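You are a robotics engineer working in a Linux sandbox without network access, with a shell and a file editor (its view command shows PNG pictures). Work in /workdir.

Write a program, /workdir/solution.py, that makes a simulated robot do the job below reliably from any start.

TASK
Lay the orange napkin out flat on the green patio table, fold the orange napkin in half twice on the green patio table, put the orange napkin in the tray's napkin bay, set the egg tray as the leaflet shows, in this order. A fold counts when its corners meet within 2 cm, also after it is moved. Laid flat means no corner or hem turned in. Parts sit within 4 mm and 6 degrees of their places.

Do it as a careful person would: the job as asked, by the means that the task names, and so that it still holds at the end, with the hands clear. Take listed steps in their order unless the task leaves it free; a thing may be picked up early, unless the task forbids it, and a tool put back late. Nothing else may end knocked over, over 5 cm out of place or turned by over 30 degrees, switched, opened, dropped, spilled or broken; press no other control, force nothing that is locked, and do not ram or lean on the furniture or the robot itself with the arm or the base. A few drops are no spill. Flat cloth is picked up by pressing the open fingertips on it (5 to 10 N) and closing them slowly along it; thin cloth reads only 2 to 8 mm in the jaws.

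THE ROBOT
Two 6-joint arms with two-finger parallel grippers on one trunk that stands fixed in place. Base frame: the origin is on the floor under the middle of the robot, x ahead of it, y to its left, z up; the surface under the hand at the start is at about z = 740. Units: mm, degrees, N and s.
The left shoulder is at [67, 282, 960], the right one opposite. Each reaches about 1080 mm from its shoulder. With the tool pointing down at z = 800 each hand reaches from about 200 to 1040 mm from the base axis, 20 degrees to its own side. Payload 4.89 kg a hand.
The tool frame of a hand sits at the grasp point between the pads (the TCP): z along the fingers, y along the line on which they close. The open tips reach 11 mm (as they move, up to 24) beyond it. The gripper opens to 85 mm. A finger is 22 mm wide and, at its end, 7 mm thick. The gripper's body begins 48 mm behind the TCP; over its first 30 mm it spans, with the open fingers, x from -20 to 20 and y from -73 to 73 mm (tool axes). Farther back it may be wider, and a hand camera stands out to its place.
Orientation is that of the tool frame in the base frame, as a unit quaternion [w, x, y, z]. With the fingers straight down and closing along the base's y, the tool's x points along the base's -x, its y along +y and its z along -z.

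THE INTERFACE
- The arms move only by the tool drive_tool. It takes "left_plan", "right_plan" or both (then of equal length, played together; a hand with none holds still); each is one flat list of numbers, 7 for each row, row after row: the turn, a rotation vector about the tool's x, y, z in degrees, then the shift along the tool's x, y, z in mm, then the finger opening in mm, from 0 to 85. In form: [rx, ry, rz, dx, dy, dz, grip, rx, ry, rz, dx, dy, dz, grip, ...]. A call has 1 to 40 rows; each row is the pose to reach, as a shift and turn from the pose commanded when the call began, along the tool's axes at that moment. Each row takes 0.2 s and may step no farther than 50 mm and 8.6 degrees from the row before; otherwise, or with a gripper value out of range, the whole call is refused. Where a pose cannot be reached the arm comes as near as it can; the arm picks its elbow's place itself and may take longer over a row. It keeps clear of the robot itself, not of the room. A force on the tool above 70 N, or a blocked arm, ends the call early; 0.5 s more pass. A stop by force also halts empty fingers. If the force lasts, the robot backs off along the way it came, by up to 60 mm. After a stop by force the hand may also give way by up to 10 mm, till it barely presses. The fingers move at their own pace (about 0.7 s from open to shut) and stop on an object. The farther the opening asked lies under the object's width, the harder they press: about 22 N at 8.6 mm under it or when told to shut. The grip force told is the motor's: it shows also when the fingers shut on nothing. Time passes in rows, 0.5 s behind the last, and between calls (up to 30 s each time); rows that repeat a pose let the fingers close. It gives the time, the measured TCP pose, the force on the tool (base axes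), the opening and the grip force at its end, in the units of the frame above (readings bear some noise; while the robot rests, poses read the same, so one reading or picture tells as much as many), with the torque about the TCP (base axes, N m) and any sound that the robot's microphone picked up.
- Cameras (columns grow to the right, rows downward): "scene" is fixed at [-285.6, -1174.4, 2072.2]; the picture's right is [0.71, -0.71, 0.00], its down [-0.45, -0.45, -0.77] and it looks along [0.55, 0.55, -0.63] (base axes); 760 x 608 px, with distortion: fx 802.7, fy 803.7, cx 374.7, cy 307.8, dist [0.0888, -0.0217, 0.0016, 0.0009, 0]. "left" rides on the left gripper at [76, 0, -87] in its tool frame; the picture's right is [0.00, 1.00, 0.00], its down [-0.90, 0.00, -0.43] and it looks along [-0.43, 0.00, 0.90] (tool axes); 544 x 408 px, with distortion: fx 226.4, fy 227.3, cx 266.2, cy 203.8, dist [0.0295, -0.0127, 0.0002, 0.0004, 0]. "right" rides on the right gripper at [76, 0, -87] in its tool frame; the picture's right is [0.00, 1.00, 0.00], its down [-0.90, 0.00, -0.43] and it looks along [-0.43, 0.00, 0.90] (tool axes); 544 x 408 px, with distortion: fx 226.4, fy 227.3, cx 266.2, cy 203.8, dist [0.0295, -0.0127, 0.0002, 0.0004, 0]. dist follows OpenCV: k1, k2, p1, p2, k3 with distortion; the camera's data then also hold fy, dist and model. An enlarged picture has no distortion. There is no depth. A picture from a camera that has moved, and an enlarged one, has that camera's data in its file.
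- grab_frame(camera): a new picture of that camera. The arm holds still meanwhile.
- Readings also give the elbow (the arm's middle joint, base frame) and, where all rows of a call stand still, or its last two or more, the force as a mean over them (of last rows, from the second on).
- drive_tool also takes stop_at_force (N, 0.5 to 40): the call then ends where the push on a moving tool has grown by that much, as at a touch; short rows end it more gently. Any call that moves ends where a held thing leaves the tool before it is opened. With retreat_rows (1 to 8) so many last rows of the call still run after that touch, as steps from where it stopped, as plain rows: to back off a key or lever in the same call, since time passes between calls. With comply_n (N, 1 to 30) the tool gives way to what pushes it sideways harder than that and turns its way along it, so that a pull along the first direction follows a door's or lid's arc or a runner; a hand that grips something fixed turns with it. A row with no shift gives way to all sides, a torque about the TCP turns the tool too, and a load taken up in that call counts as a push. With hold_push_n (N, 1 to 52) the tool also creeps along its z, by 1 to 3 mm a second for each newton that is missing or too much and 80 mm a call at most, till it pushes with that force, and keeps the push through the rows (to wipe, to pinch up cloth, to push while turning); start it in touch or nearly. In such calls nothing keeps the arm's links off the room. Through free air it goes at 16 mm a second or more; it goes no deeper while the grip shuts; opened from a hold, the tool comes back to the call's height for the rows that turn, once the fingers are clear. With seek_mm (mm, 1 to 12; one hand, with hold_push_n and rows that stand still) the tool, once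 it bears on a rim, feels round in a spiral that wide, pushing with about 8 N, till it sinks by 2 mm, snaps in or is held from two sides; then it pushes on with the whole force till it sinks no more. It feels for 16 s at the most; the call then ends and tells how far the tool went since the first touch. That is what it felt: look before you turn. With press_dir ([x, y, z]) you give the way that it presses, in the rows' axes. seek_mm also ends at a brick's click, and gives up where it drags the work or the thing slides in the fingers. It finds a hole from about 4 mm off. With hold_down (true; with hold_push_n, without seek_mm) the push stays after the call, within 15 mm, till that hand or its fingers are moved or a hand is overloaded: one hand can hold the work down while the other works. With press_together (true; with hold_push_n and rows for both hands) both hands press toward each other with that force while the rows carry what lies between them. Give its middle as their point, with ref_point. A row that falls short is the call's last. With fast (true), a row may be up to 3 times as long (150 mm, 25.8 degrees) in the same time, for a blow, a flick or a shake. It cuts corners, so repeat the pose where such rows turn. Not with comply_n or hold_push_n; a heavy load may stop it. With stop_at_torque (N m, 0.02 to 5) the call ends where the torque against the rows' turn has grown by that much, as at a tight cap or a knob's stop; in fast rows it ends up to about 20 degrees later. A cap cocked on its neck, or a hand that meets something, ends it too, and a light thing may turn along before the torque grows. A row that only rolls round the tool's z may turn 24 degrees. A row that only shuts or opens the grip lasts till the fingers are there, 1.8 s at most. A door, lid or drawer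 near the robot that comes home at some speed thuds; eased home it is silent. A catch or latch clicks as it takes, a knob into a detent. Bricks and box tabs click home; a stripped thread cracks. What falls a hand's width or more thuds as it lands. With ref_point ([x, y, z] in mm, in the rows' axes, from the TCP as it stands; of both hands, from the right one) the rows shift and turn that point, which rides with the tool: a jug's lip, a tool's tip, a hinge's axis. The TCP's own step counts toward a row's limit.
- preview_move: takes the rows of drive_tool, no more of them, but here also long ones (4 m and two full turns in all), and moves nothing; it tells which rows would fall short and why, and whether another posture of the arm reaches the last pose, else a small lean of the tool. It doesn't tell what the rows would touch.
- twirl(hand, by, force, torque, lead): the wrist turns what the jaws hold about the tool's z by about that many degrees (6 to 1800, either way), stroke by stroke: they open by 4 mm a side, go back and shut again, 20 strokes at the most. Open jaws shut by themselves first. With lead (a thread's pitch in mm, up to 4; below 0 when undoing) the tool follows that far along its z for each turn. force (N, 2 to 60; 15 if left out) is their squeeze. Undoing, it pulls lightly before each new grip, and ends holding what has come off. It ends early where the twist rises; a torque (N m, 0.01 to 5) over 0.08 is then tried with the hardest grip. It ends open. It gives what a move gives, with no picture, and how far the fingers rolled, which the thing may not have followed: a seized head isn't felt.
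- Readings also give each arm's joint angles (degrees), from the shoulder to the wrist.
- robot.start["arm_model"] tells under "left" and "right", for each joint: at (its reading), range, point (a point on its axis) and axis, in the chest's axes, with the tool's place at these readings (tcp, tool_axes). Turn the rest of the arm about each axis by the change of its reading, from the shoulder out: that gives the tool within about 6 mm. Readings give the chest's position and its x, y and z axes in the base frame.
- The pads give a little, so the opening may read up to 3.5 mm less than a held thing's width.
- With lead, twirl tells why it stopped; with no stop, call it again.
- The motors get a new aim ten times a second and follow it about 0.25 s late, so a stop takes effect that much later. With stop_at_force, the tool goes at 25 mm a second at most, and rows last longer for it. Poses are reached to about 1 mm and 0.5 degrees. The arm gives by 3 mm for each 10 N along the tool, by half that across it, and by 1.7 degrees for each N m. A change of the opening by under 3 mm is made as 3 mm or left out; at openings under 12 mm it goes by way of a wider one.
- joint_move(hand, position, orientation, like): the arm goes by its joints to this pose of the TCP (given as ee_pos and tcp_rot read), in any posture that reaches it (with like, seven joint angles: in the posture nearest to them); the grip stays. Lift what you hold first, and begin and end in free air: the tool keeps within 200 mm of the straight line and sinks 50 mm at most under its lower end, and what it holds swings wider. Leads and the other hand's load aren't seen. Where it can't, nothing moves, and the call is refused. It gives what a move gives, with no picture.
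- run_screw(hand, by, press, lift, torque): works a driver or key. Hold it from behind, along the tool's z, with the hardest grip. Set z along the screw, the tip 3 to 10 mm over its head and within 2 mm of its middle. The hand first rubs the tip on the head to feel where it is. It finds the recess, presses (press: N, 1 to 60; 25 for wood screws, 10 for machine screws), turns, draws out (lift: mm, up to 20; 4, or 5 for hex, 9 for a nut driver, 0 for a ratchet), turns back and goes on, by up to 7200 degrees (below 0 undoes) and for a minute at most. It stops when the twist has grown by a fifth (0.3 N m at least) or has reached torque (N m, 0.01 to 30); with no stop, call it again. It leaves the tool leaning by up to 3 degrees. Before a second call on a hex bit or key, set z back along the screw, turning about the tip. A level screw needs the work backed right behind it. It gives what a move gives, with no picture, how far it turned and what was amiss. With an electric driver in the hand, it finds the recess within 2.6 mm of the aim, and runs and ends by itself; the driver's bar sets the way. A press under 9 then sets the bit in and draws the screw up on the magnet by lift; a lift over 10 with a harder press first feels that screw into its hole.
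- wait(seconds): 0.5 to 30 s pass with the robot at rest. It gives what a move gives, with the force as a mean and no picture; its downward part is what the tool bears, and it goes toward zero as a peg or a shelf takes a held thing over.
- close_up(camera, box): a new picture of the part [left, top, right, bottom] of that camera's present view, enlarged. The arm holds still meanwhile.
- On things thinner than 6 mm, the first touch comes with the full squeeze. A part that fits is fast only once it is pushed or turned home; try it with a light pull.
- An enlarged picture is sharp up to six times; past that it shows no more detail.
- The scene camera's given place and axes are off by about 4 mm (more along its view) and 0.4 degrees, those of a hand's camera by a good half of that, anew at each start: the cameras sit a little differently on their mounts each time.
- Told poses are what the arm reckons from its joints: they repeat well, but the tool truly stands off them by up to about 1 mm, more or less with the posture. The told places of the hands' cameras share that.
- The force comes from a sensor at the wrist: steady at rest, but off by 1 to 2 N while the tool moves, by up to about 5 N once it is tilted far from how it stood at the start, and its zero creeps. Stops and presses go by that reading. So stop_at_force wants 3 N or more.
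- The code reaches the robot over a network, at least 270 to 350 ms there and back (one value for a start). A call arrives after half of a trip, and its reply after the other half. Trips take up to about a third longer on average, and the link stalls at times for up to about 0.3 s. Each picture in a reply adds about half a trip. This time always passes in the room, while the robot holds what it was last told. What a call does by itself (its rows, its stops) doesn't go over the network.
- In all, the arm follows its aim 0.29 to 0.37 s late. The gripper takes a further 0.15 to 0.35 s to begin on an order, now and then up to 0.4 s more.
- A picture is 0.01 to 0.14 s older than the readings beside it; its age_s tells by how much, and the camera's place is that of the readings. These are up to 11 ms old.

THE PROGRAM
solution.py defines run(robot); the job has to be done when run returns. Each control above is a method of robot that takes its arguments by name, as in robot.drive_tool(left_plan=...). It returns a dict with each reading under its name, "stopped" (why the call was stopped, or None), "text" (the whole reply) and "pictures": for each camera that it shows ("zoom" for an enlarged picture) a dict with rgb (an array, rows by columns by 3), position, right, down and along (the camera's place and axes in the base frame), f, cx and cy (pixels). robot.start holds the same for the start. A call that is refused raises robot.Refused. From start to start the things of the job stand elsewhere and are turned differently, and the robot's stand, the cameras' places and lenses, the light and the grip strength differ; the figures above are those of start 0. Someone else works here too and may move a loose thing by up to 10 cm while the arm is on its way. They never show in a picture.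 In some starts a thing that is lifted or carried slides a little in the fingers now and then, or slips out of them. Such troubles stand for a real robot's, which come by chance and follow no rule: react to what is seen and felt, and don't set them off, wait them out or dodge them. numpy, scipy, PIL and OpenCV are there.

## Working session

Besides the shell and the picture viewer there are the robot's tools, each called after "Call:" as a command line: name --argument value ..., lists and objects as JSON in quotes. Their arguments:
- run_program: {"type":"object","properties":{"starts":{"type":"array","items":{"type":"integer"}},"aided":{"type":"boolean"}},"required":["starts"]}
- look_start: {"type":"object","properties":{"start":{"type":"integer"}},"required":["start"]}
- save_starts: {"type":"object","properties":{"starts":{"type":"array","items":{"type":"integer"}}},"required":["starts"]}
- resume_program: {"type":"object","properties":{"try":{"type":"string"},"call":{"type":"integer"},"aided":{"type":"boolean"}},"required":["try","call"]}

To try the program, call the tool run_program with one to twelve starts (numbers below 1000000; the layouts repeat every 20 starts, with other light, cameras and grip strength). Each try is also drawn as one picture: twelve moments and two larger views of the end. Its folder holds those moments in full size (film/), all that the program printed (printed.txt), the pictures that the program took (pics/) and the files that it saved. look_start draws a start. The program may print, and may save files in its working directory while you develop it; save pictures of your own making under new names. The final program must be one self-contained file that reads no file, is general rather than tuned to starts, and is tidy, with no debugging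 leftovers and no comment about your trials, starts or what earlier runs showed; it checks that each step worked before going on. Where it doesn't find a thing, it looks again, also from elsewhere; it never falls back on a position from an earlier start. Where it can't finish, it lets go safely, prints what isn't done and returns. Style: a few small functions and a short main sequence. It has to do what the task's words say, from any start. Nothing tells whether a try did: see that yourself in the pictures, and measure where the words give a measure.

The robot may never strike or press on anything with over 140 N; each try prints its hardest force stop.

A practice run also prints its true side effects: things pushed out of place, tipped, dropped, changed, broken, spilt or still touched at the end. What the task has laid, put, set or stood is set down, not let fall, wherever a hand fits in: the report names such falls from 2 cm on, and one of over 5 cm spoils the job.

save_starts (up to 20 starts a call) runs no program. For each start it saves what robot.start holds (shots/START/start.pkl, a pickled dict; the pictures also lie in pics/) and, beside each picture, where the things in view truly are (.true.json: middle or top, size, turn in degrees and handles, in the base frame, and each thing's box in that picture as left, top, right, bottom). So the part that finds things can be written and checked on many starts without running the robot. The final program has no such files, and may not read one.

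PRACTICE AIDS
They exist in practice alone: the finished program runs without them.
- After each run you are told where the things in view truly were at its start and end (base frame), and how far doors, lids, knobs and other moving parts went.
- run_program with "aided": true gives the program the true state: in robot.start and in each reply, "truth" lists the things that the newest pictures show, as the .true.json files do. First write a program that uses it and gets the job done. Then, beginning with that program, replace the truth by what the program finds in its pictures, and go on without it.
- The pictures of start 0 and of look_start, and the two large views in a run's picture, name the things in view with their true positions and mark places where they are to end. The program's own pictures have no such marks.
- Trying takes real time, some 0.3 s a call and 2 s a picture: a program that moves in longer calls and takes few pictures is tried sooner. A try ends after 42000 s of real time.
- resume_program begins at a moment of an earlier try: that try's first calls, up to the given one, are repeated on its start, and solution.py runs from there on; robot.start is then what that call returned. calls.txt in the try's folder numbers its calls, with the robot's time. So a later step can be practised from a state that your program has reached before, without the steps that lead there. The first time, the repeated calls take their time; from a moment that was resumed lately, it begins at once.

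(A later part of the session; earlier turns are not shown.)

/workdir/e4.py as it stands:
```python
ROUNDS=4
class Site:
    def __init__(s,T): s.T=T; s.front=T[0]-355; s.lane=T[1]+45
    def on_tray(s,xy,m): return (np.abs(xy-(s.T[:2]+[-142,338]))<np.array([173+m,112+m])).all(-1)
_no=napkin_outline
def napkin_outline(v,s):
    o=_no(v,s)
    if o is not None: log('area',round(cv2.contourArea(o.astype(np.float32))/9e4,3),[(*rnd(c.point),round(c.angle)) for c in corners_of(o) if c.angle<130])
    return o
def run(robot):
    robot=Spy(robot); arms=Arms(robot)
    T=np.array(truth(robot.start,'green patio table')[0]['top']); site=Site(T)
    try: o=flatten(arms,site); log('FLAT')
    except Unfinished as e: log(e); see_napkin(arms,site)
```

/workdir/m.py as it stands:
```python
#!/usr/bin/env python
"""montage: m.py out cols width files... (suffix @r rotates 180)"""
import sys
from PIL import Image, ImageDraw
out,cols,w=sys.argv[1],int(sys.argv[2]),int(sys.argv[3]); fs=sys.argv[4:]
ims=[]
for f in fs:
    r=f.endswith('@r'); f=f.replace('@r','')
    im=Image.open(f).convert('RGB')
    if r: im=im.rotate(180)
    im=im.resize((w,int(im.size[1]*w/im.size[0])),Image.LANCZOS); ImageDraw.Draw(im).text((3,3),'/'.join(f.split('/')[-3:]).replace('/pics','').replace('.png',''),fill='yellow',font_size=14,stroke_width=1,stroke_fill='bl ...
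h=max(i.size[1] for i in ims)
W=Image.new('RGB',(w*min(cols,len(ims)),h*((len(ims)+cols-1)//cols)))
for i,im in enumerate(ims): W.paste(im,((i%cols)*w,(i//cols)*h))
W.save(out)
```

Call:
run_program --starts '[13,6,0,10,11,19]' --aided true

```text
start 13: the program ran to its end; ended at 151 s after 50 calls; force stops 0; side effects: none; picture: runs/007_start13/film.png
truly, at the start (base frame, mm): orange napkin middle [619.0, -37.0, 760.0], its own corners [[587.0, 0.0, 741.0], [530.0, -61.0, 741.0], [699.0, -73.0, 751.0], [718.0, 34.0, 751.0]], 23% lying open; green patio table top [730.0, -80.0, 740.0], turned -90.0 degrees; tray's napkin bay top [649.0, 258.0, 746.0], turned -90.0 degrees; egg cup middle [728.0, -580.0, 762.0], turned -74.0 degrees; boiled egg middle [793.0, -312.0, 768.0], turned -133.0 degrees; egg cup middle [782.0, -493.0, 762.0], turned 68.0 degrees; boiled egg middle [644.0, -397.0, 768.0], turned 132.0 degrees; salt pot middle [688.0, -221.0, 767.0], turned 74.0 degrees; pepper pot middle [509.0, -591.0, 767.0], turned 98.0 degrees; honey pot middle [551.0, -443.0, 762.0], turned -13.0 degrees; honey pot lid middle [643.0, -483.0, 756.0], turned 18.0 degrees; egg tray middle [588.0, 258.0, 753.0], turned -90.0 degrees; leaflet middle [945.0, -349.0, 873.0], turned -90.0 degrees
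truly, at the end (base frame, mm): orange napkin middle [551.0, -33.0, 742.0], its own corners [[695.0, -186.0, 754.0], [692.0, 116.0, 755.0], [399.0, 123.0, 741.0], [399.0, -184.0, 748.0]], 95% lying open; green patio table top [730.0, -80.0, 740.0], turned -90.0 degrees; tray's napkin bay top [649.0, 258.0, 746.0], turned -90.0 degrees; egg cup middle [728.0, -580.0, 762.0], turned -74.0 degrees; boiled egg middle [793.0, -312.0, 768.0], turned -133.0 degrees; egg cup middle [782.0, -493.0, 762.0], turned 68.0 degrees; boiled egg middle [644.0, -397.0, 768.0], turned 132.0 degrees; salt pot middle [696.0, -222.0, 767.0], turned 70.0 degrees; pepper pot middle [509.0, -591.0, 767.0], turned 98.0 degrees; honey pot middle [551.0, -443.0, 762.0], turned -13.0 degrees; honey pot lid middle [643.0, -483.0, 756.0], turned 18.0 degrees; egg tray middle [588.0, 258.0, 753.0], turned -90.0 degrees

start 6: the program ran to its end; ended at 221 s after 76 calls; force stops 0; side effects: none; picture: runs/007_start6/film.png
truly, at the start (base frame, mm): orange napkin middle [834.0, -14.0, 760.0], its own corners [[801.0, 9.0, 741.0], [784.0, -101.0, 741.0], [921.0, -27.0, 741.0], [938.0, 55.0, 741.0]], 25% lying open; green patio table top [880.0, -80.0, 740.0], turned -90.0 degrees; tray's napkin bay top [799.0, 258.0, 746.0], turned -90.0 degrees; egg cup middle [704.0, -330.0, 762.0], turned -99.0 degrees; boiled egg middle [809.0, -227.0, 768.0], turned -131.0 degrees; egg cup middle [605.0, -270.0, 762.0], turned 107.0 degrees; boiled egg middle [853.0, -513.0, 768.0], turned -166.0 degrees; salt pot middle [578.0, -551.0, 767.0], turned 155.0 degrees; pepper pot middle [923.0, -189.0, 767.0], turned 147.0 degrees; honey pot middle [767.0, -527.0, 762.0],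 turned 144.0 degrees; honey pot lid middle [701.0, -237.0, 756.0], turned 3.0 degrees; egg tray middle [738.0, 258.0, 753.0], turned -90.0 degrees; divider board middle [685.0, -813.0, 776.0], turned -90.0 degrees
truly, at the end (base frame, mm): orange napkin middle [700.0, -27.0, 742.0], its own corners [[548.0, 133.0, 749.0], [546.0, -174.0, 741.0], [839.0, -184.0, 752.0], [844.0, 115.0, 754.0]], 96% lying open; green patio table top [880.0, -80.0, 740.0], turned -90.0 degrees; tray's napkin bay top [799.0, 258.0, 746.0], turned -90.0 degrees; egg cup middle [704.0, -330.0, 762.0], turned -99.0 degrees; boiled egg middle [879.0, -224.0, 760.0], turned -78.0 degrees; egg cup middle [605.0, -270.0, 762.0], turned 107.0 degrees; boiled egg middle [853.0, -513.0, 768.0], turned -166.0 degrees; salt pot middle [578.0, -551.0, 767.0], turned 155.0 degrees; pepper pot middle [923.0, -189.0, 767.0], turned 147.0 degrees; honey pot middle [767.0, -527.0, 762.0], turned 144.0 degrees; honey pot lid middle [701.0, -237.0, 756.0], turned 3.0 degrees

start 0: the program ran to its end; ended at 227 s after 74 calls; force stops 0; side effects: none; picture: runs/007_start0/film.png
truly, at the start (base frame, mm): orange napkin middle [758.0, 88.0, 759.0], its own corners [[736.0, 119.0, 741.0], [662.0, 52.0, 741.0], [827.0, 41.0, 743.0], [822.0, 161.0, 741.0]], 24% lying open; green patio table top [830.0, 20.0, 740.0], turned -90.0 degrees; tray's napkin bay top [749.0, 358.0, 746.0], turned -90.0 degrees; egg cup middle [898.0, -261.0, 762.0], turned 42.0 degrees; boiled egg middle [829.0, -152.0, 768.0], turned 159.0 degrees; egg cup middle [566.0, -128.0, 762.0], turned 35.0 degrees; boiled egg middle [707.0, -256.0, 768.0], turned -109.0 degrees; salt pot middle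 [631.0, -278.0, 767.0], turned 36.0 degrees; pepper pot middle [705.0, -164.0, 767.0], turned -84.0 degrees; honey pot middle [526.0, -371.0, 762.0], turned -28.0 degrees; honey pot lid middle [703.0, -458.0, 756.0], turned -135.0 degrees; egg tray middle [688.0, 358.0, 753.0], turned -90.0 degrees
truly, at the end (base frame, mm): orange napkin middle [649.0, 63.0, 742.0], its own corners [[790.0, 216.0, 750.0], [498.0, 213.0, 741.0], [495.0, -97.0, 746.0], [803.0, -83.0, 745.0]], 97% lying open; green patio table top [830.0, 20.0, 740.0], turned -90.0 degrees; tray's napkin bay top [749.0, 358.0, 746.0], turned -90.0 degrees; egg cup middle [898.0, -261.0, 762.0], turned 42.0 degrees; boiled egg middle [883.0, -146.0, 760.0], turned 73.0 degrees; egg cup middle [567.0, -128.0, 762.0], turned 35.0 degrees; boiled egg middle [707.0, -256.0, 768.0], turned -109.0 degrees; salt pot middle [631.0, -278.0, 767.0], turned 36.0 degrees; pepper pot middle [716.0, -189.0, 755.0], turned 80.0 degrees; honey pot middle [526.0, -371.0, 762.0], turned -28.0 degrees; honey pot lid middle [703.0, -458.0, 756.0], turned -135.0 degrees; divider board middle [635.0, -713.0, 776.0], turned -90.0 degrees; cane plate middle [548.0, -760.0, 757.0], turned -90.0 degrees

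start 10: the program ran to its end; ended at 131 s after 45 calls; force stops 0; side effects: none; picture: runs/007_start10/film.png
truly, at the start (base frame, mm): orange napkin middle [737.0, 188.0, 760.0], its own corners [[707.0, 221.0, 741.0], [647.0, 138.0, 746.0], [801.0, 136.0, 741.0], [855.0, 250.0, 741.0]], 27% lying open; green patio table top [830.0, 120.0, 740.0], turned -90.0 degrees; tray's napkin bay top [749.0, 458.0, 746.0], turned -90.0 degrees; egg cup middle [663.0, -272.0, 762.0], turned 178.0 degrees; boiled egg middle [717.0, -127.0, 768.0], turned -30.0 degrees; egg cup middle [828.0, -41.0, 762.0], turned -64.0 degrees; boiled egg middle [569.0, -36.0, 768.0], turned -64.0 degrees; salt pot middle [700.0, -61.0, 767.0], turned 33.0 degrees; pepper pot middle [586.0, -136.0, 767.0], turned 97.0 degrees; honey pot middle [918.0, -87.0, 762.0], turned -10.0 degrees; honey pot lid middle [602.0, -399.0, 756.0], turned -1.0 degrees; egg tray middle [688.0, 458.0, 753.0], turned -90.0 degrees
truly, at the end (base frame, mm): orange napkin middle [654.0, 159.0, 741.0], its own corners [[504.0, -6.0, 741.0], [801.0, 14.0, 752.0], [795.0, 317.0, 752.0], [499.0, 309.0, 741.0]], 98% lying open; green patio table top [830.0, 120.0, 740.0], turned -90.0 degrees; tray's napkin bay top [749.0, 458.0, 746.0], turned -90.0 degrees; egg cup middle [663.0, -272.0, 762.0], turned 178.0 degrees; boiled egg middle [717.0, -127.0, 768.0], turned -30.0 degrees; egg cup middle [828.0, -41.0, 762.0], turned -64.0 degrees; boiled egg middle [569.0, -36.0, 768.0], turned -64.0 degrees; salt pot middle [702.0, -59.0, 767.0], turned 45.0 degrees; pepper pot middle [586.0, -136.0, 767.0], turned 97.0 degrees; honey pot middle [918.0, -87.0, 762.0], turned -10.0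 degrees; honey pot lid middle [602.0, -399.0, 756.0], turned -1.0 degrees; divider board middle [635.0, -613.0, 776.0], turned -90.0 degrees; cane plate middle [548.0, -660.0, 757.0], turned -90.0 degrees; divider board middle [635.0, -707.0, 776.0], turned -90.0 degrees; grooved shelf board middle [685.0, -660.0, 776.0], turned -90.0 degrees

start 11: the program ran to its end; ended at 133 s after 48 calls; force stops 0; side effects: none; picture: runs/007_start11/film.png
truly, at the start (base frame, mm): orange napkin middle [614.0, 145.0, 758.0], its own corners [[578.0, 171.0, 741.0], [535.0, 85.0, 741.0], [713.0, 121.0, 741.0], [654.0, 255.0, 743.0]], 22% lying open; green patio table top [680.0, 70.0, 740.0], turned -90.0 degrees; tray's napkin bay top [599.0, 408.0, 746.0], turned -90.0 degrees; egg cup middle [400.0, -439.0, 762.0], turned -160.0 degrees; boiled egg middle [626.0, -81.0, 768.0], turned -18.0 degrees; egg cup middle [552.0, -403.0, 762.0], turned 151.0 degrees; boiled egg middle [596.0, -262.0, 768.0], turned -19.0 degrees; salt pot middle [396.0, -318.0, 767.0], turned 178.0 degrees; pepper pot middle [645.0, -345.0, 767.0], turned -6.0 degrees; honey pot middle [434.0, -221.0, 762.0], turned 94.0 degrees; honey pot lid middle [723.0, -441.0, 756.0], turned -70.0 degrees; egg tray middle [538.0, 408.0, 753.0], turned -90.0 degrees; leaflet middle [874.0, -112.0, 873.0], turned -86.0 degrees; divider board middle [485.0, -663.0, 776.0], turned -90.0 degrees; roof board middle [635.0, -710.0, 790.0], turned -90.0 degrees; roof board middle [685.0, -710.0, 790.0], turned -90.0 degrees
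truly, at the end (base frame, mm): orange napkin middle [441.0, 172.0, 751.0], its own corners [[490.0, 194.0, 741.0], [430.0, 34.0, 752.0], [405.0, 183.0, 741.0], [464.0, 308.0, 763.0]], 54% lying open; green patio table top [680.0, 70.0, 740.0], turned -90.0 degrees; tray's napkin bay top [599.0, 408.0, 746.0], turned -90.0 degrees; egg cup middle [400.0, -439.0, 762.0], turned -160.0 degrees; boiled egg middle [626.0, -81.0, 768.0], turned -18.0 degrees; egg cup middle [552.0, -403.0, 762.0], turned 151.0 degrees; boiled egg middle [596.0, -262.0, 768.0], turned -19.0 degrees; salt pot middle [396.0, -318.0, 767.0], turned 178.0 degrees; pepper pot middle [645.0, -345.0, 767.0], turned -6.0 degrees; honey pot middle [434.0, -221.0, 762.0], turned 94.0 degrees; honey pot lid middle [723.0, -441.0, 756.0], turned -70.0 degrees; divider board middle [485.0, -663.0, 776.0], turned -90.0 degrees; grooved shelf board middle [535.0, -710.0, 776.0], turned -90.0 degrees; cane plate middle [398.0, -710.0, 757.0], turned -90.0 degrees; plain shelf board middle [585.0, -710.0, 776.0], turned -90.0 degrees; divider board middle [485.0, -757.0, 776.0], turned -90.0 degrees

start 19: the program ran to its end; ended at 117 s after 38 calls; force stops 0; side effects: none; picture: runs/007_start19/film.png
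truly, at the start (base frame, mm): orange napkin middle [598.0, 4.0, 758.0], its own corners [[576.0, 34.0, 741.0], [526.0, -36.0, 741.0], [689.0, -49.0, 741.0], [653.0, 80.0, 749.0]], 20% lying open; green patio table top [730.0, -30.0, 740.0], turned -90.0 degrees; tray's napkin bay top [649.0, 308.0, 746.0], turned -90.0 degrees; egg cup middle [470.0, -184.0, 762.0], turned -168.0 degrees; boiled egg middle [697.0, -178.0, 768.0], turned 21.0 degrees; egg cup middle [601.0, -314.0, 762.0], turned 21.0 degrees; boiled egg middle [754.0, -525.0, 768.0], turned 169.0 degrees; salt pot middle [524.0, -315.0, 767.0], turned 41.0 degrees; pepper pot middle [605.0, -225.0, 767.0], turned 113.0 degrees; honey pot middle [784.0, -333.0, 762.0], turned -180.0 degrees; honey pot lid middle [450.0, -368.0, 756.0], turned 95.0 degrees; egg tray middle [588.0, 308.0, 753.0], turned -90.0 degrees; leaflet middle [941.0, -217.0, 873.0], turned -96.0 degrees
truly, at the end (base frame, mm): orange napkin middle [550.0, 16.0, 741.0], its own corners [[699.0, -137.0, 754.0], [397.0, -137.0, 741.0], [396.0, 178.0, 741.0], [690.0, 165.0, 754.0]], 96% lying open; green patio table top [730.0, -30.0, 740.0], turned -90.0 degrees; tray's napkin bay top [649.0, 308.0, 746.0], turned -90.0 degrees; egg cup middle [470.0, -184.0, 762.0], turned -168.0 degrees; boiled egg middle [760.0, -167.0, 760.0], turned 162.0 degrees; egg cup middle [601.0, -314.0, 762.0], turned 21.0 degrees; boiled egg middle [754.0, -525.0, 768.0], turned 169.0 degrees; salt pot middle [524.0, -315.0, 767.0], turned 41.0 degrees; pepper pot middle [613.0, -226.0, 755.0], turned 89.0 degrees; honey pot middle [784.0, -333.0, 762.0], turned -180.0 degrees; honey pot lid middle [450.0, -368.0, 756.0], turned 95.0 degrees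; divider board middle [535.0, -763.0, 776.0], turned -90.0 degrees
```

```bash
cd /workdir; for s in 13 6 0 10 11 19; do echo == $s; grep -v -e '^#[0-9]* see_napkin t' -e 'pinch t.*touch' runs/007_start$s/log.txt | grep -e '^[a-zF]' -e 'left the' -e leant -e 'other' -e close_up | cut -c1-190; done; F=""; for s in 13 10 11 19; do F="$F $(ls runs/007_start$s/pics/*zoom.png | head -7 | tr '\n' ' ')"; n=$(ls runs/007_start$s/pics/*zoom.png | wc -l); for i in $(seq $((n+1)) 7); do F="$F runs/007_start$s/pics/000_scene.png"; done; done; ./m.py v/a.png 7 285 $F
```

```text
== 13
#2 see_napkin close_up [[587, 0, 741], [530, -61, 741], [699, -73, 751], [718, 34, 751]] 0.23 812.0
area 0.26 [(522, -70, 89), (725, -119, 102), (730, -93, 129), (721, 32, 78), (578, 27, 102), (534, -14, 129)]
#10 see_napkin close_up [[534, -260, 741], [500, -327, 807], [395, -109, 746], [512, -106, 741]] 0.24 840.0
area 0.313 [(394, -109, 95), (451, -362, 105), (543, -365, 80), (521, -95, 105), (495, -77, 102)]
tail [495, -77] 102 [16, 106] 0 258
#14 see_napkin close_up [[534, -250, 741], [500, -221, 756], [396, -109, 746], [512, -107, 741]] 0.21 784.0
area 0.225 [(397, -108, 94), (481, -285, 129), (533, -284, 90), (546, -233, 110), (521, -93, 105), (499, -75, 115)]
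#22 see_napkin close_up [[429, -194, 741], [480, -94, 742], [494, 177, 839], [575, 4, 740]] 0.38 839.0
area 0.401 [(430, -193, 92), (563, -98, 90), (518, 138, 94), (465, 137, 102)]
tail [430, -193] 92 [48, 42] 1 385
#31 see_napkin close_up [[628, -276, 741], [613, -181, 741], [648, 102, 761], [437, -34, 753]] 0.51 779.0
area 0.56 [(648, 106, 63), (436, -33, 106), (624, -275, 92), (682, -231, 117), (673, 107, 66), (663, 103, 100)]
neighbour [436, -33] 106 [239, 15] 0 261
#40 see_napkin close_up [[396, -189, 741], [417, 120, 741], [711, 79, 746], [711, -173, 741]] 0.87 760.0
area 0.966 [(397, -188, 84), (708, -178, 90), (714, 77, 115), (692, 98, 113), (420, 118, 86)]
#50 see_napkin close_up [[695, -186, 754], [692, 116, 755], [399, 123, 741], [399, -184, 748]] 0.95 755.0
area 1.061 [(401, 123, 89), (397, -185, 90), (698, -189, 90), (700, 115, 91)]
FLAT
== 6
#2 see_napkin close_up [[801, 9, 741], [784, -101, 741], [921, -27, 741], [938, 55, 741]] 0.25 815.0
area 0.266 [(756, -7, 111), (788, -103, 106), (823, -95, 128), (947, -72, 109), (935, 52, 95), (808, 68, 114), (779, 21, 129)]
#10 see_napkin close_up [[665, -132, 745], [644, -331, 840], [618, -73, 741], [679, -5, 744]] 0.34 842.0
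area 0.426 [(571, -102, 99), (615, -365, 93), (676, -365, 102), (707, -269, 113), (717, -238, 90), (750, -22, 91)]
tail [682, -8] 139 [69, 10] 0 328
#14 see_napkin close_up [[665, -133, 745], [646, -199, 763], [618, -72, 742], [679, -5, 744]] 0.31 794.0
area 0.348 [(681, -11, 119), (581, -101, 86), (617, -261, 116), (630, -278, 130), (758, -22, 100)]
#22 see_napkin close_up [[644, 63, 743], [689, -164, 743], [714, -23, 740], [630, 139, 765]] 0.39 839.0
area 0.402 [(601, 138, 94), (694, -166, 81), (745, -116, 127), (713, 137, 98)]
tail [694, -166] 81 [182, 71] 1 354
#31 see_napkin close_up [[620, 2, 741], [760, -255, 760], [619, -117, 741], [770, 145, 753]] 0.51 761.0
area 0.567 [(766, -261, 105), (824, -228, 120), (828, 97, 92), (807, 138, 117), (767, 138, 121), (624, -3, 92), (623, -120, 91)]
neighbour [623, -120] 91 [72, 103] 0 294
#40 see_napkin close_up [[651, 12, 741], [555, -107, 742], [840, -187, 751], [761, 89, 778]] 0.64 778.0
area 0.71 [(560, -111, 86), (848, -189, 71), (854, 87, 124), (631, 96, 107)]
#48 see_napkin close_up [[619, -174, 741], [644, -326, 835], [696, -229, 767], [660, 59, 741]] 0.55 844.0
area 0.698 [(590, -365, 111), (699, -365, 96), (655, 56, 85), (521, -221, 124)]
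tail [655, 56] 85 [142, 57] 0 392
#57 see_napkin close_up [[559, -62, 741], [799, -230, 757], [652, -25, 741], [774, 146, 771]] 0.63 771.0
area 0.719 [(555, -65, 88), (799, -256, 60), (825, -246, 76), (797, 138, 120)]
neighbour [555, -65] 88 [267, 310] 1 306
#66 see_napkin close_up [[840, 113, 741], [856, -159, 748], [557, -218, 741], [530, 97, 741]] 0.92 760.0
area 1.009 [(534, 90, 88), (562, -219, 86), (858, -173, 127), (838, 107, 79)]
the napkin does not lie flat
#76 see_napkin close_up [[548, 133, 749], [546, -174, 741], [839, -184, 752], [844, 115, 754]] 0.96 754.0
area 1.059 [(549, -174, 118), (848, -187, 90), (850, 115, 93), (553, 131, 88)]
== 0
#2 see_napkin close_up [[736, 119, 741], [662, 52, 741], [827, 41, 743], [822, 161, 741]] 0.24 800.0
area 0.271 [(659, 83, 122), (662, 48, 115), (846, -5, 109), (854, 111, 121), (820, 158, 114)]
#10 see_napkin close_up [[643, 127, 747], [539, -14, 741], [616, -202, 799], [568, -105, 746]] 0.43 838.0
area 0.552 [(556, -264, 101), (628, -264, 103), (701, 44, 129), (641, 123, 89)]
tail [641, 123] 89 [99, 90] 0 360
#19 see_napkin close_up [[735, 245, 759], [518, 30, 741], [758, -98, 741], [645, 33, 742]] 0.66 762.0
area 0.731 [(773, -149, 62), (751, 236, 112), (516, 26, 91), (742, -145, 113)]
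neighbour [516, 26] 91 [294, 210] 1 292
#28 see_napkin close_up [[498, 181, 741], [788, 213, 757], [755, -68, 742], [568, -112, 761]] 0.84 761.0
area 0.95 [(497, 178, 88), (559, -123, 125), (573, -129, 97), (804, -84, 100), (792, 222, 125)]
#36 see_napkin close_up [[603, 270, 831], [618, 81, 756], [589, -46, 743], [551, 92, 742]] 0.34 838.0
area 0.365 [(539, 238, 118), (621, -79, 104), (661, -1, 126), (607, 237, 95)]
tail [621, -79] 104 [30, 88] 1 364
#45 see_napkin close_up [[760, 197, 750], [577, -29, 741], [709, -128, 750], [556, 1, 752]] 0.46 759.0
area 0.515 [(729, -182, 78), (762, 201, 108), (751, 214, 49), (556, 7, 97), (697, -175, 53)]
neighbour [556, 7] 97 [284, 230] 0 285
#54 see_napkin close_up [[792, 191, 741], [485, 188, 741], [501, -121, 742], [810, -82, 741]] 0.95 754.0
area 1.064 [(482, 185, 89), (499, -126, 95), (571, -128, 59), (806, -86, 102), (792, 197, 89)]
#64 see_napkin close_up [[498, 235, 744], [792, 215, 754], [806, -78, 750], [501, -72, 755]] 0.95 755.0
area 1.083 [(494, -78, 91), (803, -84, 88), (795, 221, 115), (496, 234, 88)]
the napkin does not lie flat
#74 see_napkin close_up [[790, 216, 750], [498, 213, 741], [495, -97, 746], [803, -83, 745]] 0.97 753.0
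area 1.087 [(492, -102, 86), (802, -85, 94), (794, 216, 95), (496, 211, 121)]
== 10
#2 see_napkin close_up [[707, 221, 741], [647, 138, 746], [801, 136, 741], [855, 250, 741]] 0.27 806.0
area 0.29 [(644, 149, 118), (696, 131, 101), (802, 88, 112), (849, 205, 115), (854, 250, 94), (651, 210, 125), (642, 179, 121)]
#10 see_napkin close_up [[514, 204, 741], [603, 72, 745], [644, 209, 741], [600, 370, 828]] 0.36 839.0
area 0.395 [(552, 30, 112), (659, 338, 110), (558, 337, 93), (516, 203, 103)]
tail [552, 30] 112 [21, 13] 1 358
#19 see_napkin close_up [[508, 126, 741], [767, 16, 746], [602, 78, 741], [753, 296, 749]] 0.53 773.0
area 0.61 [(752, -47, 112), (781, -27, 122), (774, 303, 101), (752, 309, 116), (510, 121, 77)]
neighbour [510, 121] 77 [295, 233] 0 307
#28 see_napkin close_up [[793, 14, 754], [495, 13, 741], [494, 327, 741], [795, 305, 753]] 0.96 754.0
area 1.081 [(492, 14, 90), (795, 15, 93), (798, 314, 112), (493, 329, 87)]
#35 see_napkin close_up [[788, 13, 754], [488, 19, 741], [496, 324, 741], [791, 314, 753]] 0.97 754.0
area 1.096 [(486, 20, 89), (790, 14, 92), (794, 322, 115), (495, 326, 91)]
#45 see_napkin close_up [[504, -6, 741], [801, 14, 752], [795, 317, 752], [499, 309, 741]] 0.98 753.0
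area 1.107 [(498, 312, 91), (505, -6, 88), (805, 13, 92), (798, 322, 89)]
FLAT
== 11
#2 see_napkin close_up [[578, 171, 741], [535, 85, 741], [713, 121, 741], [654, 255, 743]] 0.22 798.0
area 0.258 [(724, 120, 120), (672, 255, 107), (605, 235, 114), (565, 190, 112), (539, 153, 127), (535, 87, 108)]
#10 see_napkin close_up [[483, -60, 753], [474, -173, 825], [353, -68, 741], [471, 34, 741]] 0.23 849.0
area 0.29 [(484, -215, 73), (489, 22, 127), (459, 51, 87), (379, 0, 121), (388, -210, 105)]
tail [459, 51] 87 [42, 75] 0 236
#14 see_napkin close_up [[485, -56, 745], [475, -82, 748], [352, -69, 741], [472, 34, 741]] 0.2 796.0
area 0.232 [(421, -162, 114), (499, -58, 113), (493, 21, 129), (461, 52, 89), (398, 8, 124), (377, 1, 119), (355, -122, 111)]
#22 see_napkin close_up [[482, 176, 741], [436, 1, 741], [395, 164, 741], [436, 304, 813]] 0.51 836.0
area 0.557 [(414, -32, 122), (551, 87, 126), (502, 288, 103), (378, 286, 95)]
tail [414, -32] 122 [85, 69] 1 368
#26 see_napkin close_up [[482, 176, 741], [436, 2, 741], [395, 164, 741], [442, 232, 744]] 0.46 773.0
area 0.538 [(415, -31, 128), (496, 269, 123), (397, 287, 116), (374, 272, 127)]
#34 see_napkin close_up [[468, -33, 741], [481, -168, 815], [450, -30, 740], [436, 131, 741]] 0.55 839.0
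area 0.7 [(402, -212, 103), (516, -215, 113)]
tail [436, 163] 155 [34, 48] 0 347
#38 see_napkin close_up [[468, -33, 743], [481, -58, 742], [451, -29, 741], [436, 131, 741]] 0.46 783.0
area 0.541 [(377, -105, 125), (421, -126, 108)]
#46 see_napkin close_up [[490, 194, 741], [430, 34, 752], [405, 183, 741], [451, 309, 820]] 0.54 845.0
area 0.583 [(453, 0, 125), (548, 288, 114), (379, 287, 102)]
tail [453, 0] 125 [82, 54] 1 335
the napkin does not lie flat
#48 see_napkin close_up [[490, 194, 741], [430, 34, 752], [405, 183, 741], [464, 308, 763]] 0.54 784.0
area 0.582 [(458, 0, 122), (539, 288, 123), (384, 287, 104)]
== 19
#2 see_napkin close_up [[576, 34, 741], [526, -36, 741], [689, -49, 741], [653, 80, 749]] 0.2 811.0
area 0.228 [(517, -46, 97), (568, -65, 108), (683, -89, 101), (696, -47, 129), (679, 72, 100), (661, 81, 125), (596, 91, 125), (583, 91, 110), (525, 26, 116), (520, -4, 127)]
#10 see_napkin close_up [[492, -53, 741], [496, -271, 830], [498, -36, 741], [504, 60, 746]] 0.36 841.0
area 0.448 [(506, 60, 92), (423, -62, 122), (465, -315, 95), (525, -315, 105), (621, -22, 109)]
tail [506, 60] 92 [125, 94] 0 345
#19 see_napkin close_up [[566, 71, 741], [653, -177, 750], [420, -36, 741], [611, 194, 760]] 0.6 774.0
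area 0.669 [(673, -189, 87), (688, -179, 117), (587, 188, 126), (422, -36, 87), (648, -184, 92)]
neighbour [422, -36] 87 [278, 270] 1 279
#28 see_napkin close_up [[394, -143, 745], [692, -105, 755], [696, 165, 752], [399, 169, 741]] 0.96 755.0
area 1.074 [(394, -141, 89), (709, -119, 111), (704, 167, 92), (403, 171, 91)]
#38 see_napkin close_up [[699, -137, 754], [397, -137, 741], [396, 178, 741], [690, 165, 754]] 0.96 754.0
area 1.078 [(401, -136, 91), (703, -135, 89), (699, 169, 93), (397, 179, 87)]
FLAT
```

View /workdir/v/a.png

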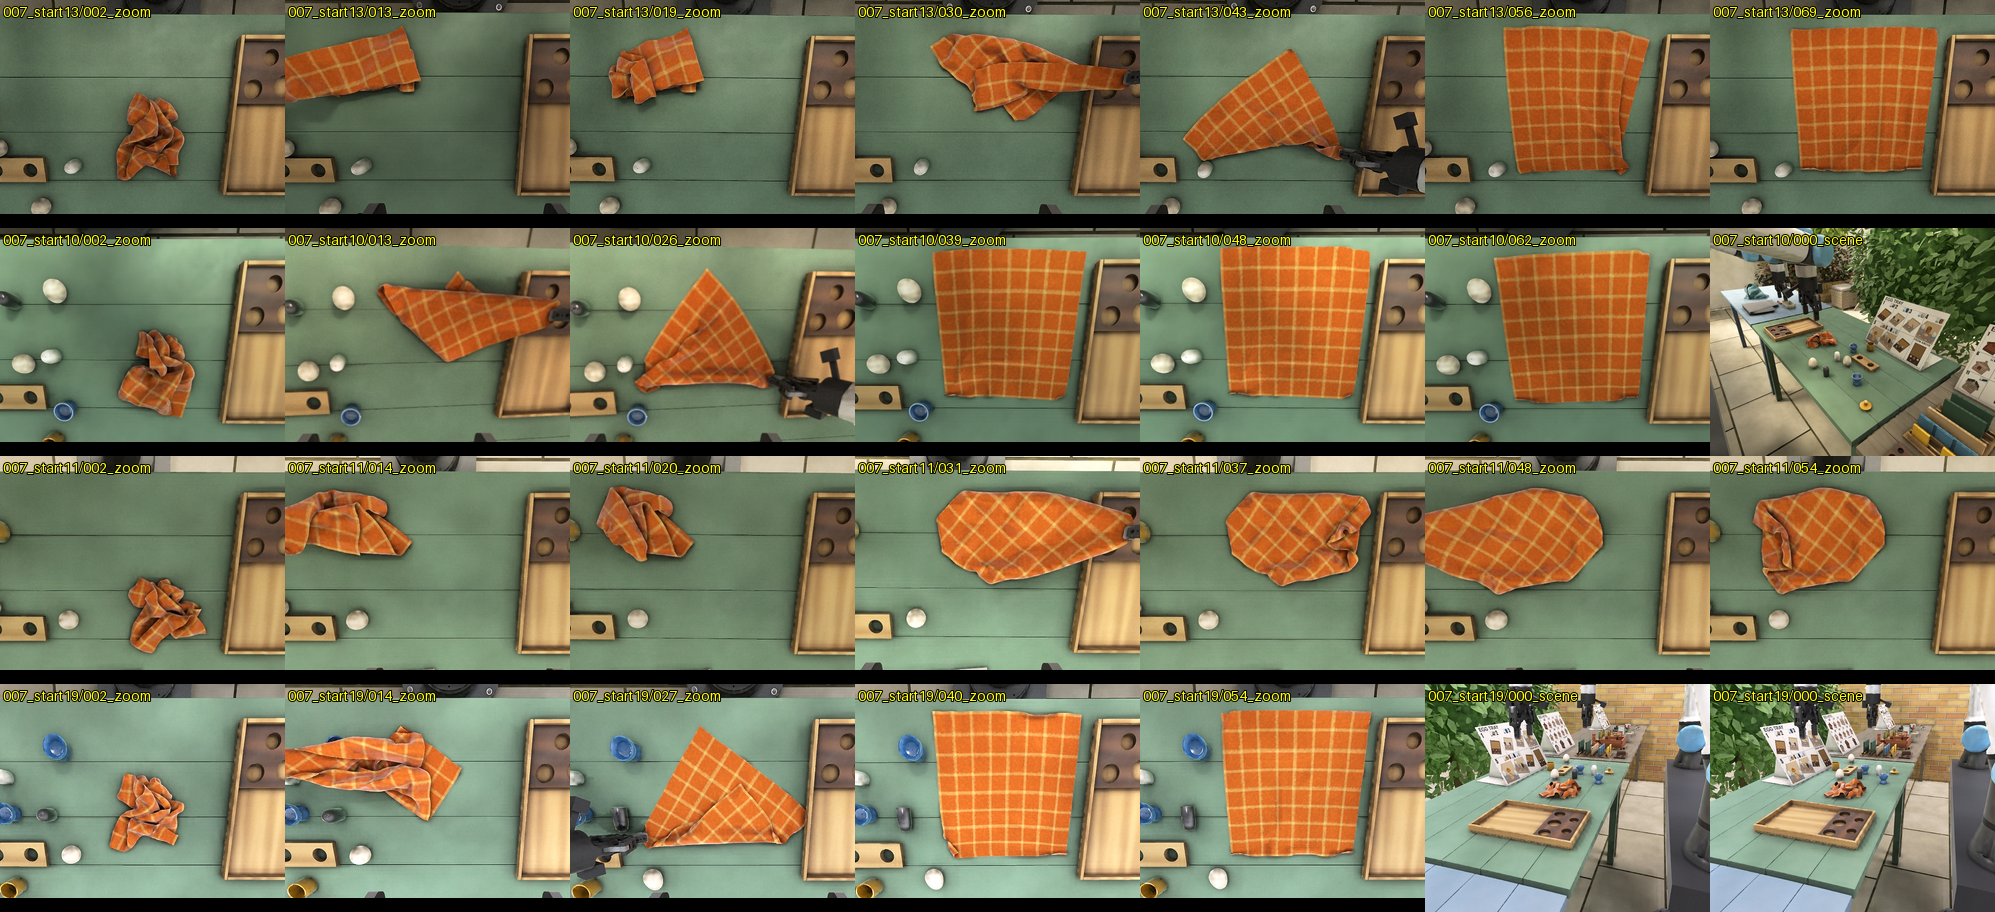

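```bash
cd /workdir
for s in 13 6 0 10 11 19; do grep ' r=' runs/007_start$s/log.txt | tail -1 | cut -c1-50; done; sed -n '/^#28/,$p' runs/007_start19/log.txt | cut -c1-200; python - <<'E'
from PIL import Image
W=Image.new('RGB',(1600,900))
for i,(s,n) in enumerate([(13,'069'),(10,'062'),(19,'054')]):
    im=Image.open(f'runs/007_start{s}/pics/{n}_zoom.png').crop((110,275,470,345)).resize((1600,300),Image.BICUBIC); W.paste(im,(0,300*i))
W.save('v/a.png')
E
```

```text
#49 see_napkin t=150.7 r=1675 L[430.3, 480.8, 1059
#75 see_napkin t=220.6 r=2387 L[430.2, 479.5, 1060
#73 see_napkin t=226.0 r=2441 L[707.3, 70.6, 1168.
#44 see_napkin t=130.6 r=1359 L[733.3, 150.4, 1162
#47 see_napkin t=132.6 r=1369 L[597.8, 94.5, 1161.
#37 see_napkin t=115.9 r=1309 L[649.5, -4.3, 1161.
#28 see_napkin close_up [[394, -143, 745], [692, -105, 755], [696, 165, 752], [399, 169, 741]] 0.96 755.0
area 1.074 [(394, -141, 89), (709, -119, 111), (704, 167, 92), (403, 171, 91)]
#29 pinch t=91.0 r=1018 L[411.0, 153.9, 770.1] F[0.3, 0.2, 0.5] w36.4 g0.0 R[402.2, -127.3, 770.0] F[0.5, 0.2, -0.2] w36.4 g0.0 
#30 pinch t=92.7 r=1035 L[410.4, 154.9, 764.3] F[-0.3, -0.6, 1.2] w36.4 g0.1 STOP stopped in row 4 (left hand): touch
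#31 pinch t=94.4 r=1051 R[402.2, -127.0, 764.6] F[0.3, 0.0, 1.0] w36.4 g0.0 STOP stopped in row 4 (right hand): touch
#32 pinch t=97.3 r=1091 L[428.1, 154.6, 765.2] F[-2.5, 0.1, 8.2] w2.3 g5.5 R[419.9, -126.1, 765.6] F[-0.9, 0.6, 5.3] w2.0 g21.2 
#33 lay_across t=100.3 r=1138 L[487.3, 137.8, 1086.6] F[-0.2, -0.2, -0.4] w2.3 g5.7 R[487.2, -108.5, 1086.8] F[0.2, -0.4, -0.7] w2.0 g20.5 
#34 lay_across t=102.3 r=1171 L[485.1, 155.6, 1089.9] F[0.2, -0.8, 0.1] w2.3 g5.7 R[485.2, -126.0, 1090.2] F[0.9, 0.9, -0.6] w2.0 g19.9 
#35 lay_across t=109.0 r=1275 L[684.3, 149.0, 771.6] F[-0.1, 0.3, 0.6] w2.3 g5.4 R[686.3, -119.3, 773.2] F[-0.3, 0.0, -0.5] w2.0 g21.0 
#36 slide_off t=112.1 r=1300 L[723.6, 148.8, 871.8] F[-0.4, 0.0, 0.1] w30.4 g0.0 R[725.6, -119.3, 873.2] F[0.3, 0.2, -0.7] w30.1 g0.0 
#37 see_napkin t=115.9 r=1309 L[649.5, -4.3, 1161.5] F[0.3, -0.2, 0.1] w85.1 g0.1 R[430.0, -479.9, 1059.2] F[0.2, 0.2, -0.6] w85.1 g0.0 
#38 see_napkin close_up [[699, -137, 754], [397, -137, 741], [396, 178, 741], [690, 165, 754]] 0.96 754.0
area 1.078 [(401, -136, 91), (703, -135, 89), (699, 169, 93), (397, 179, 87)]
FLAT
```

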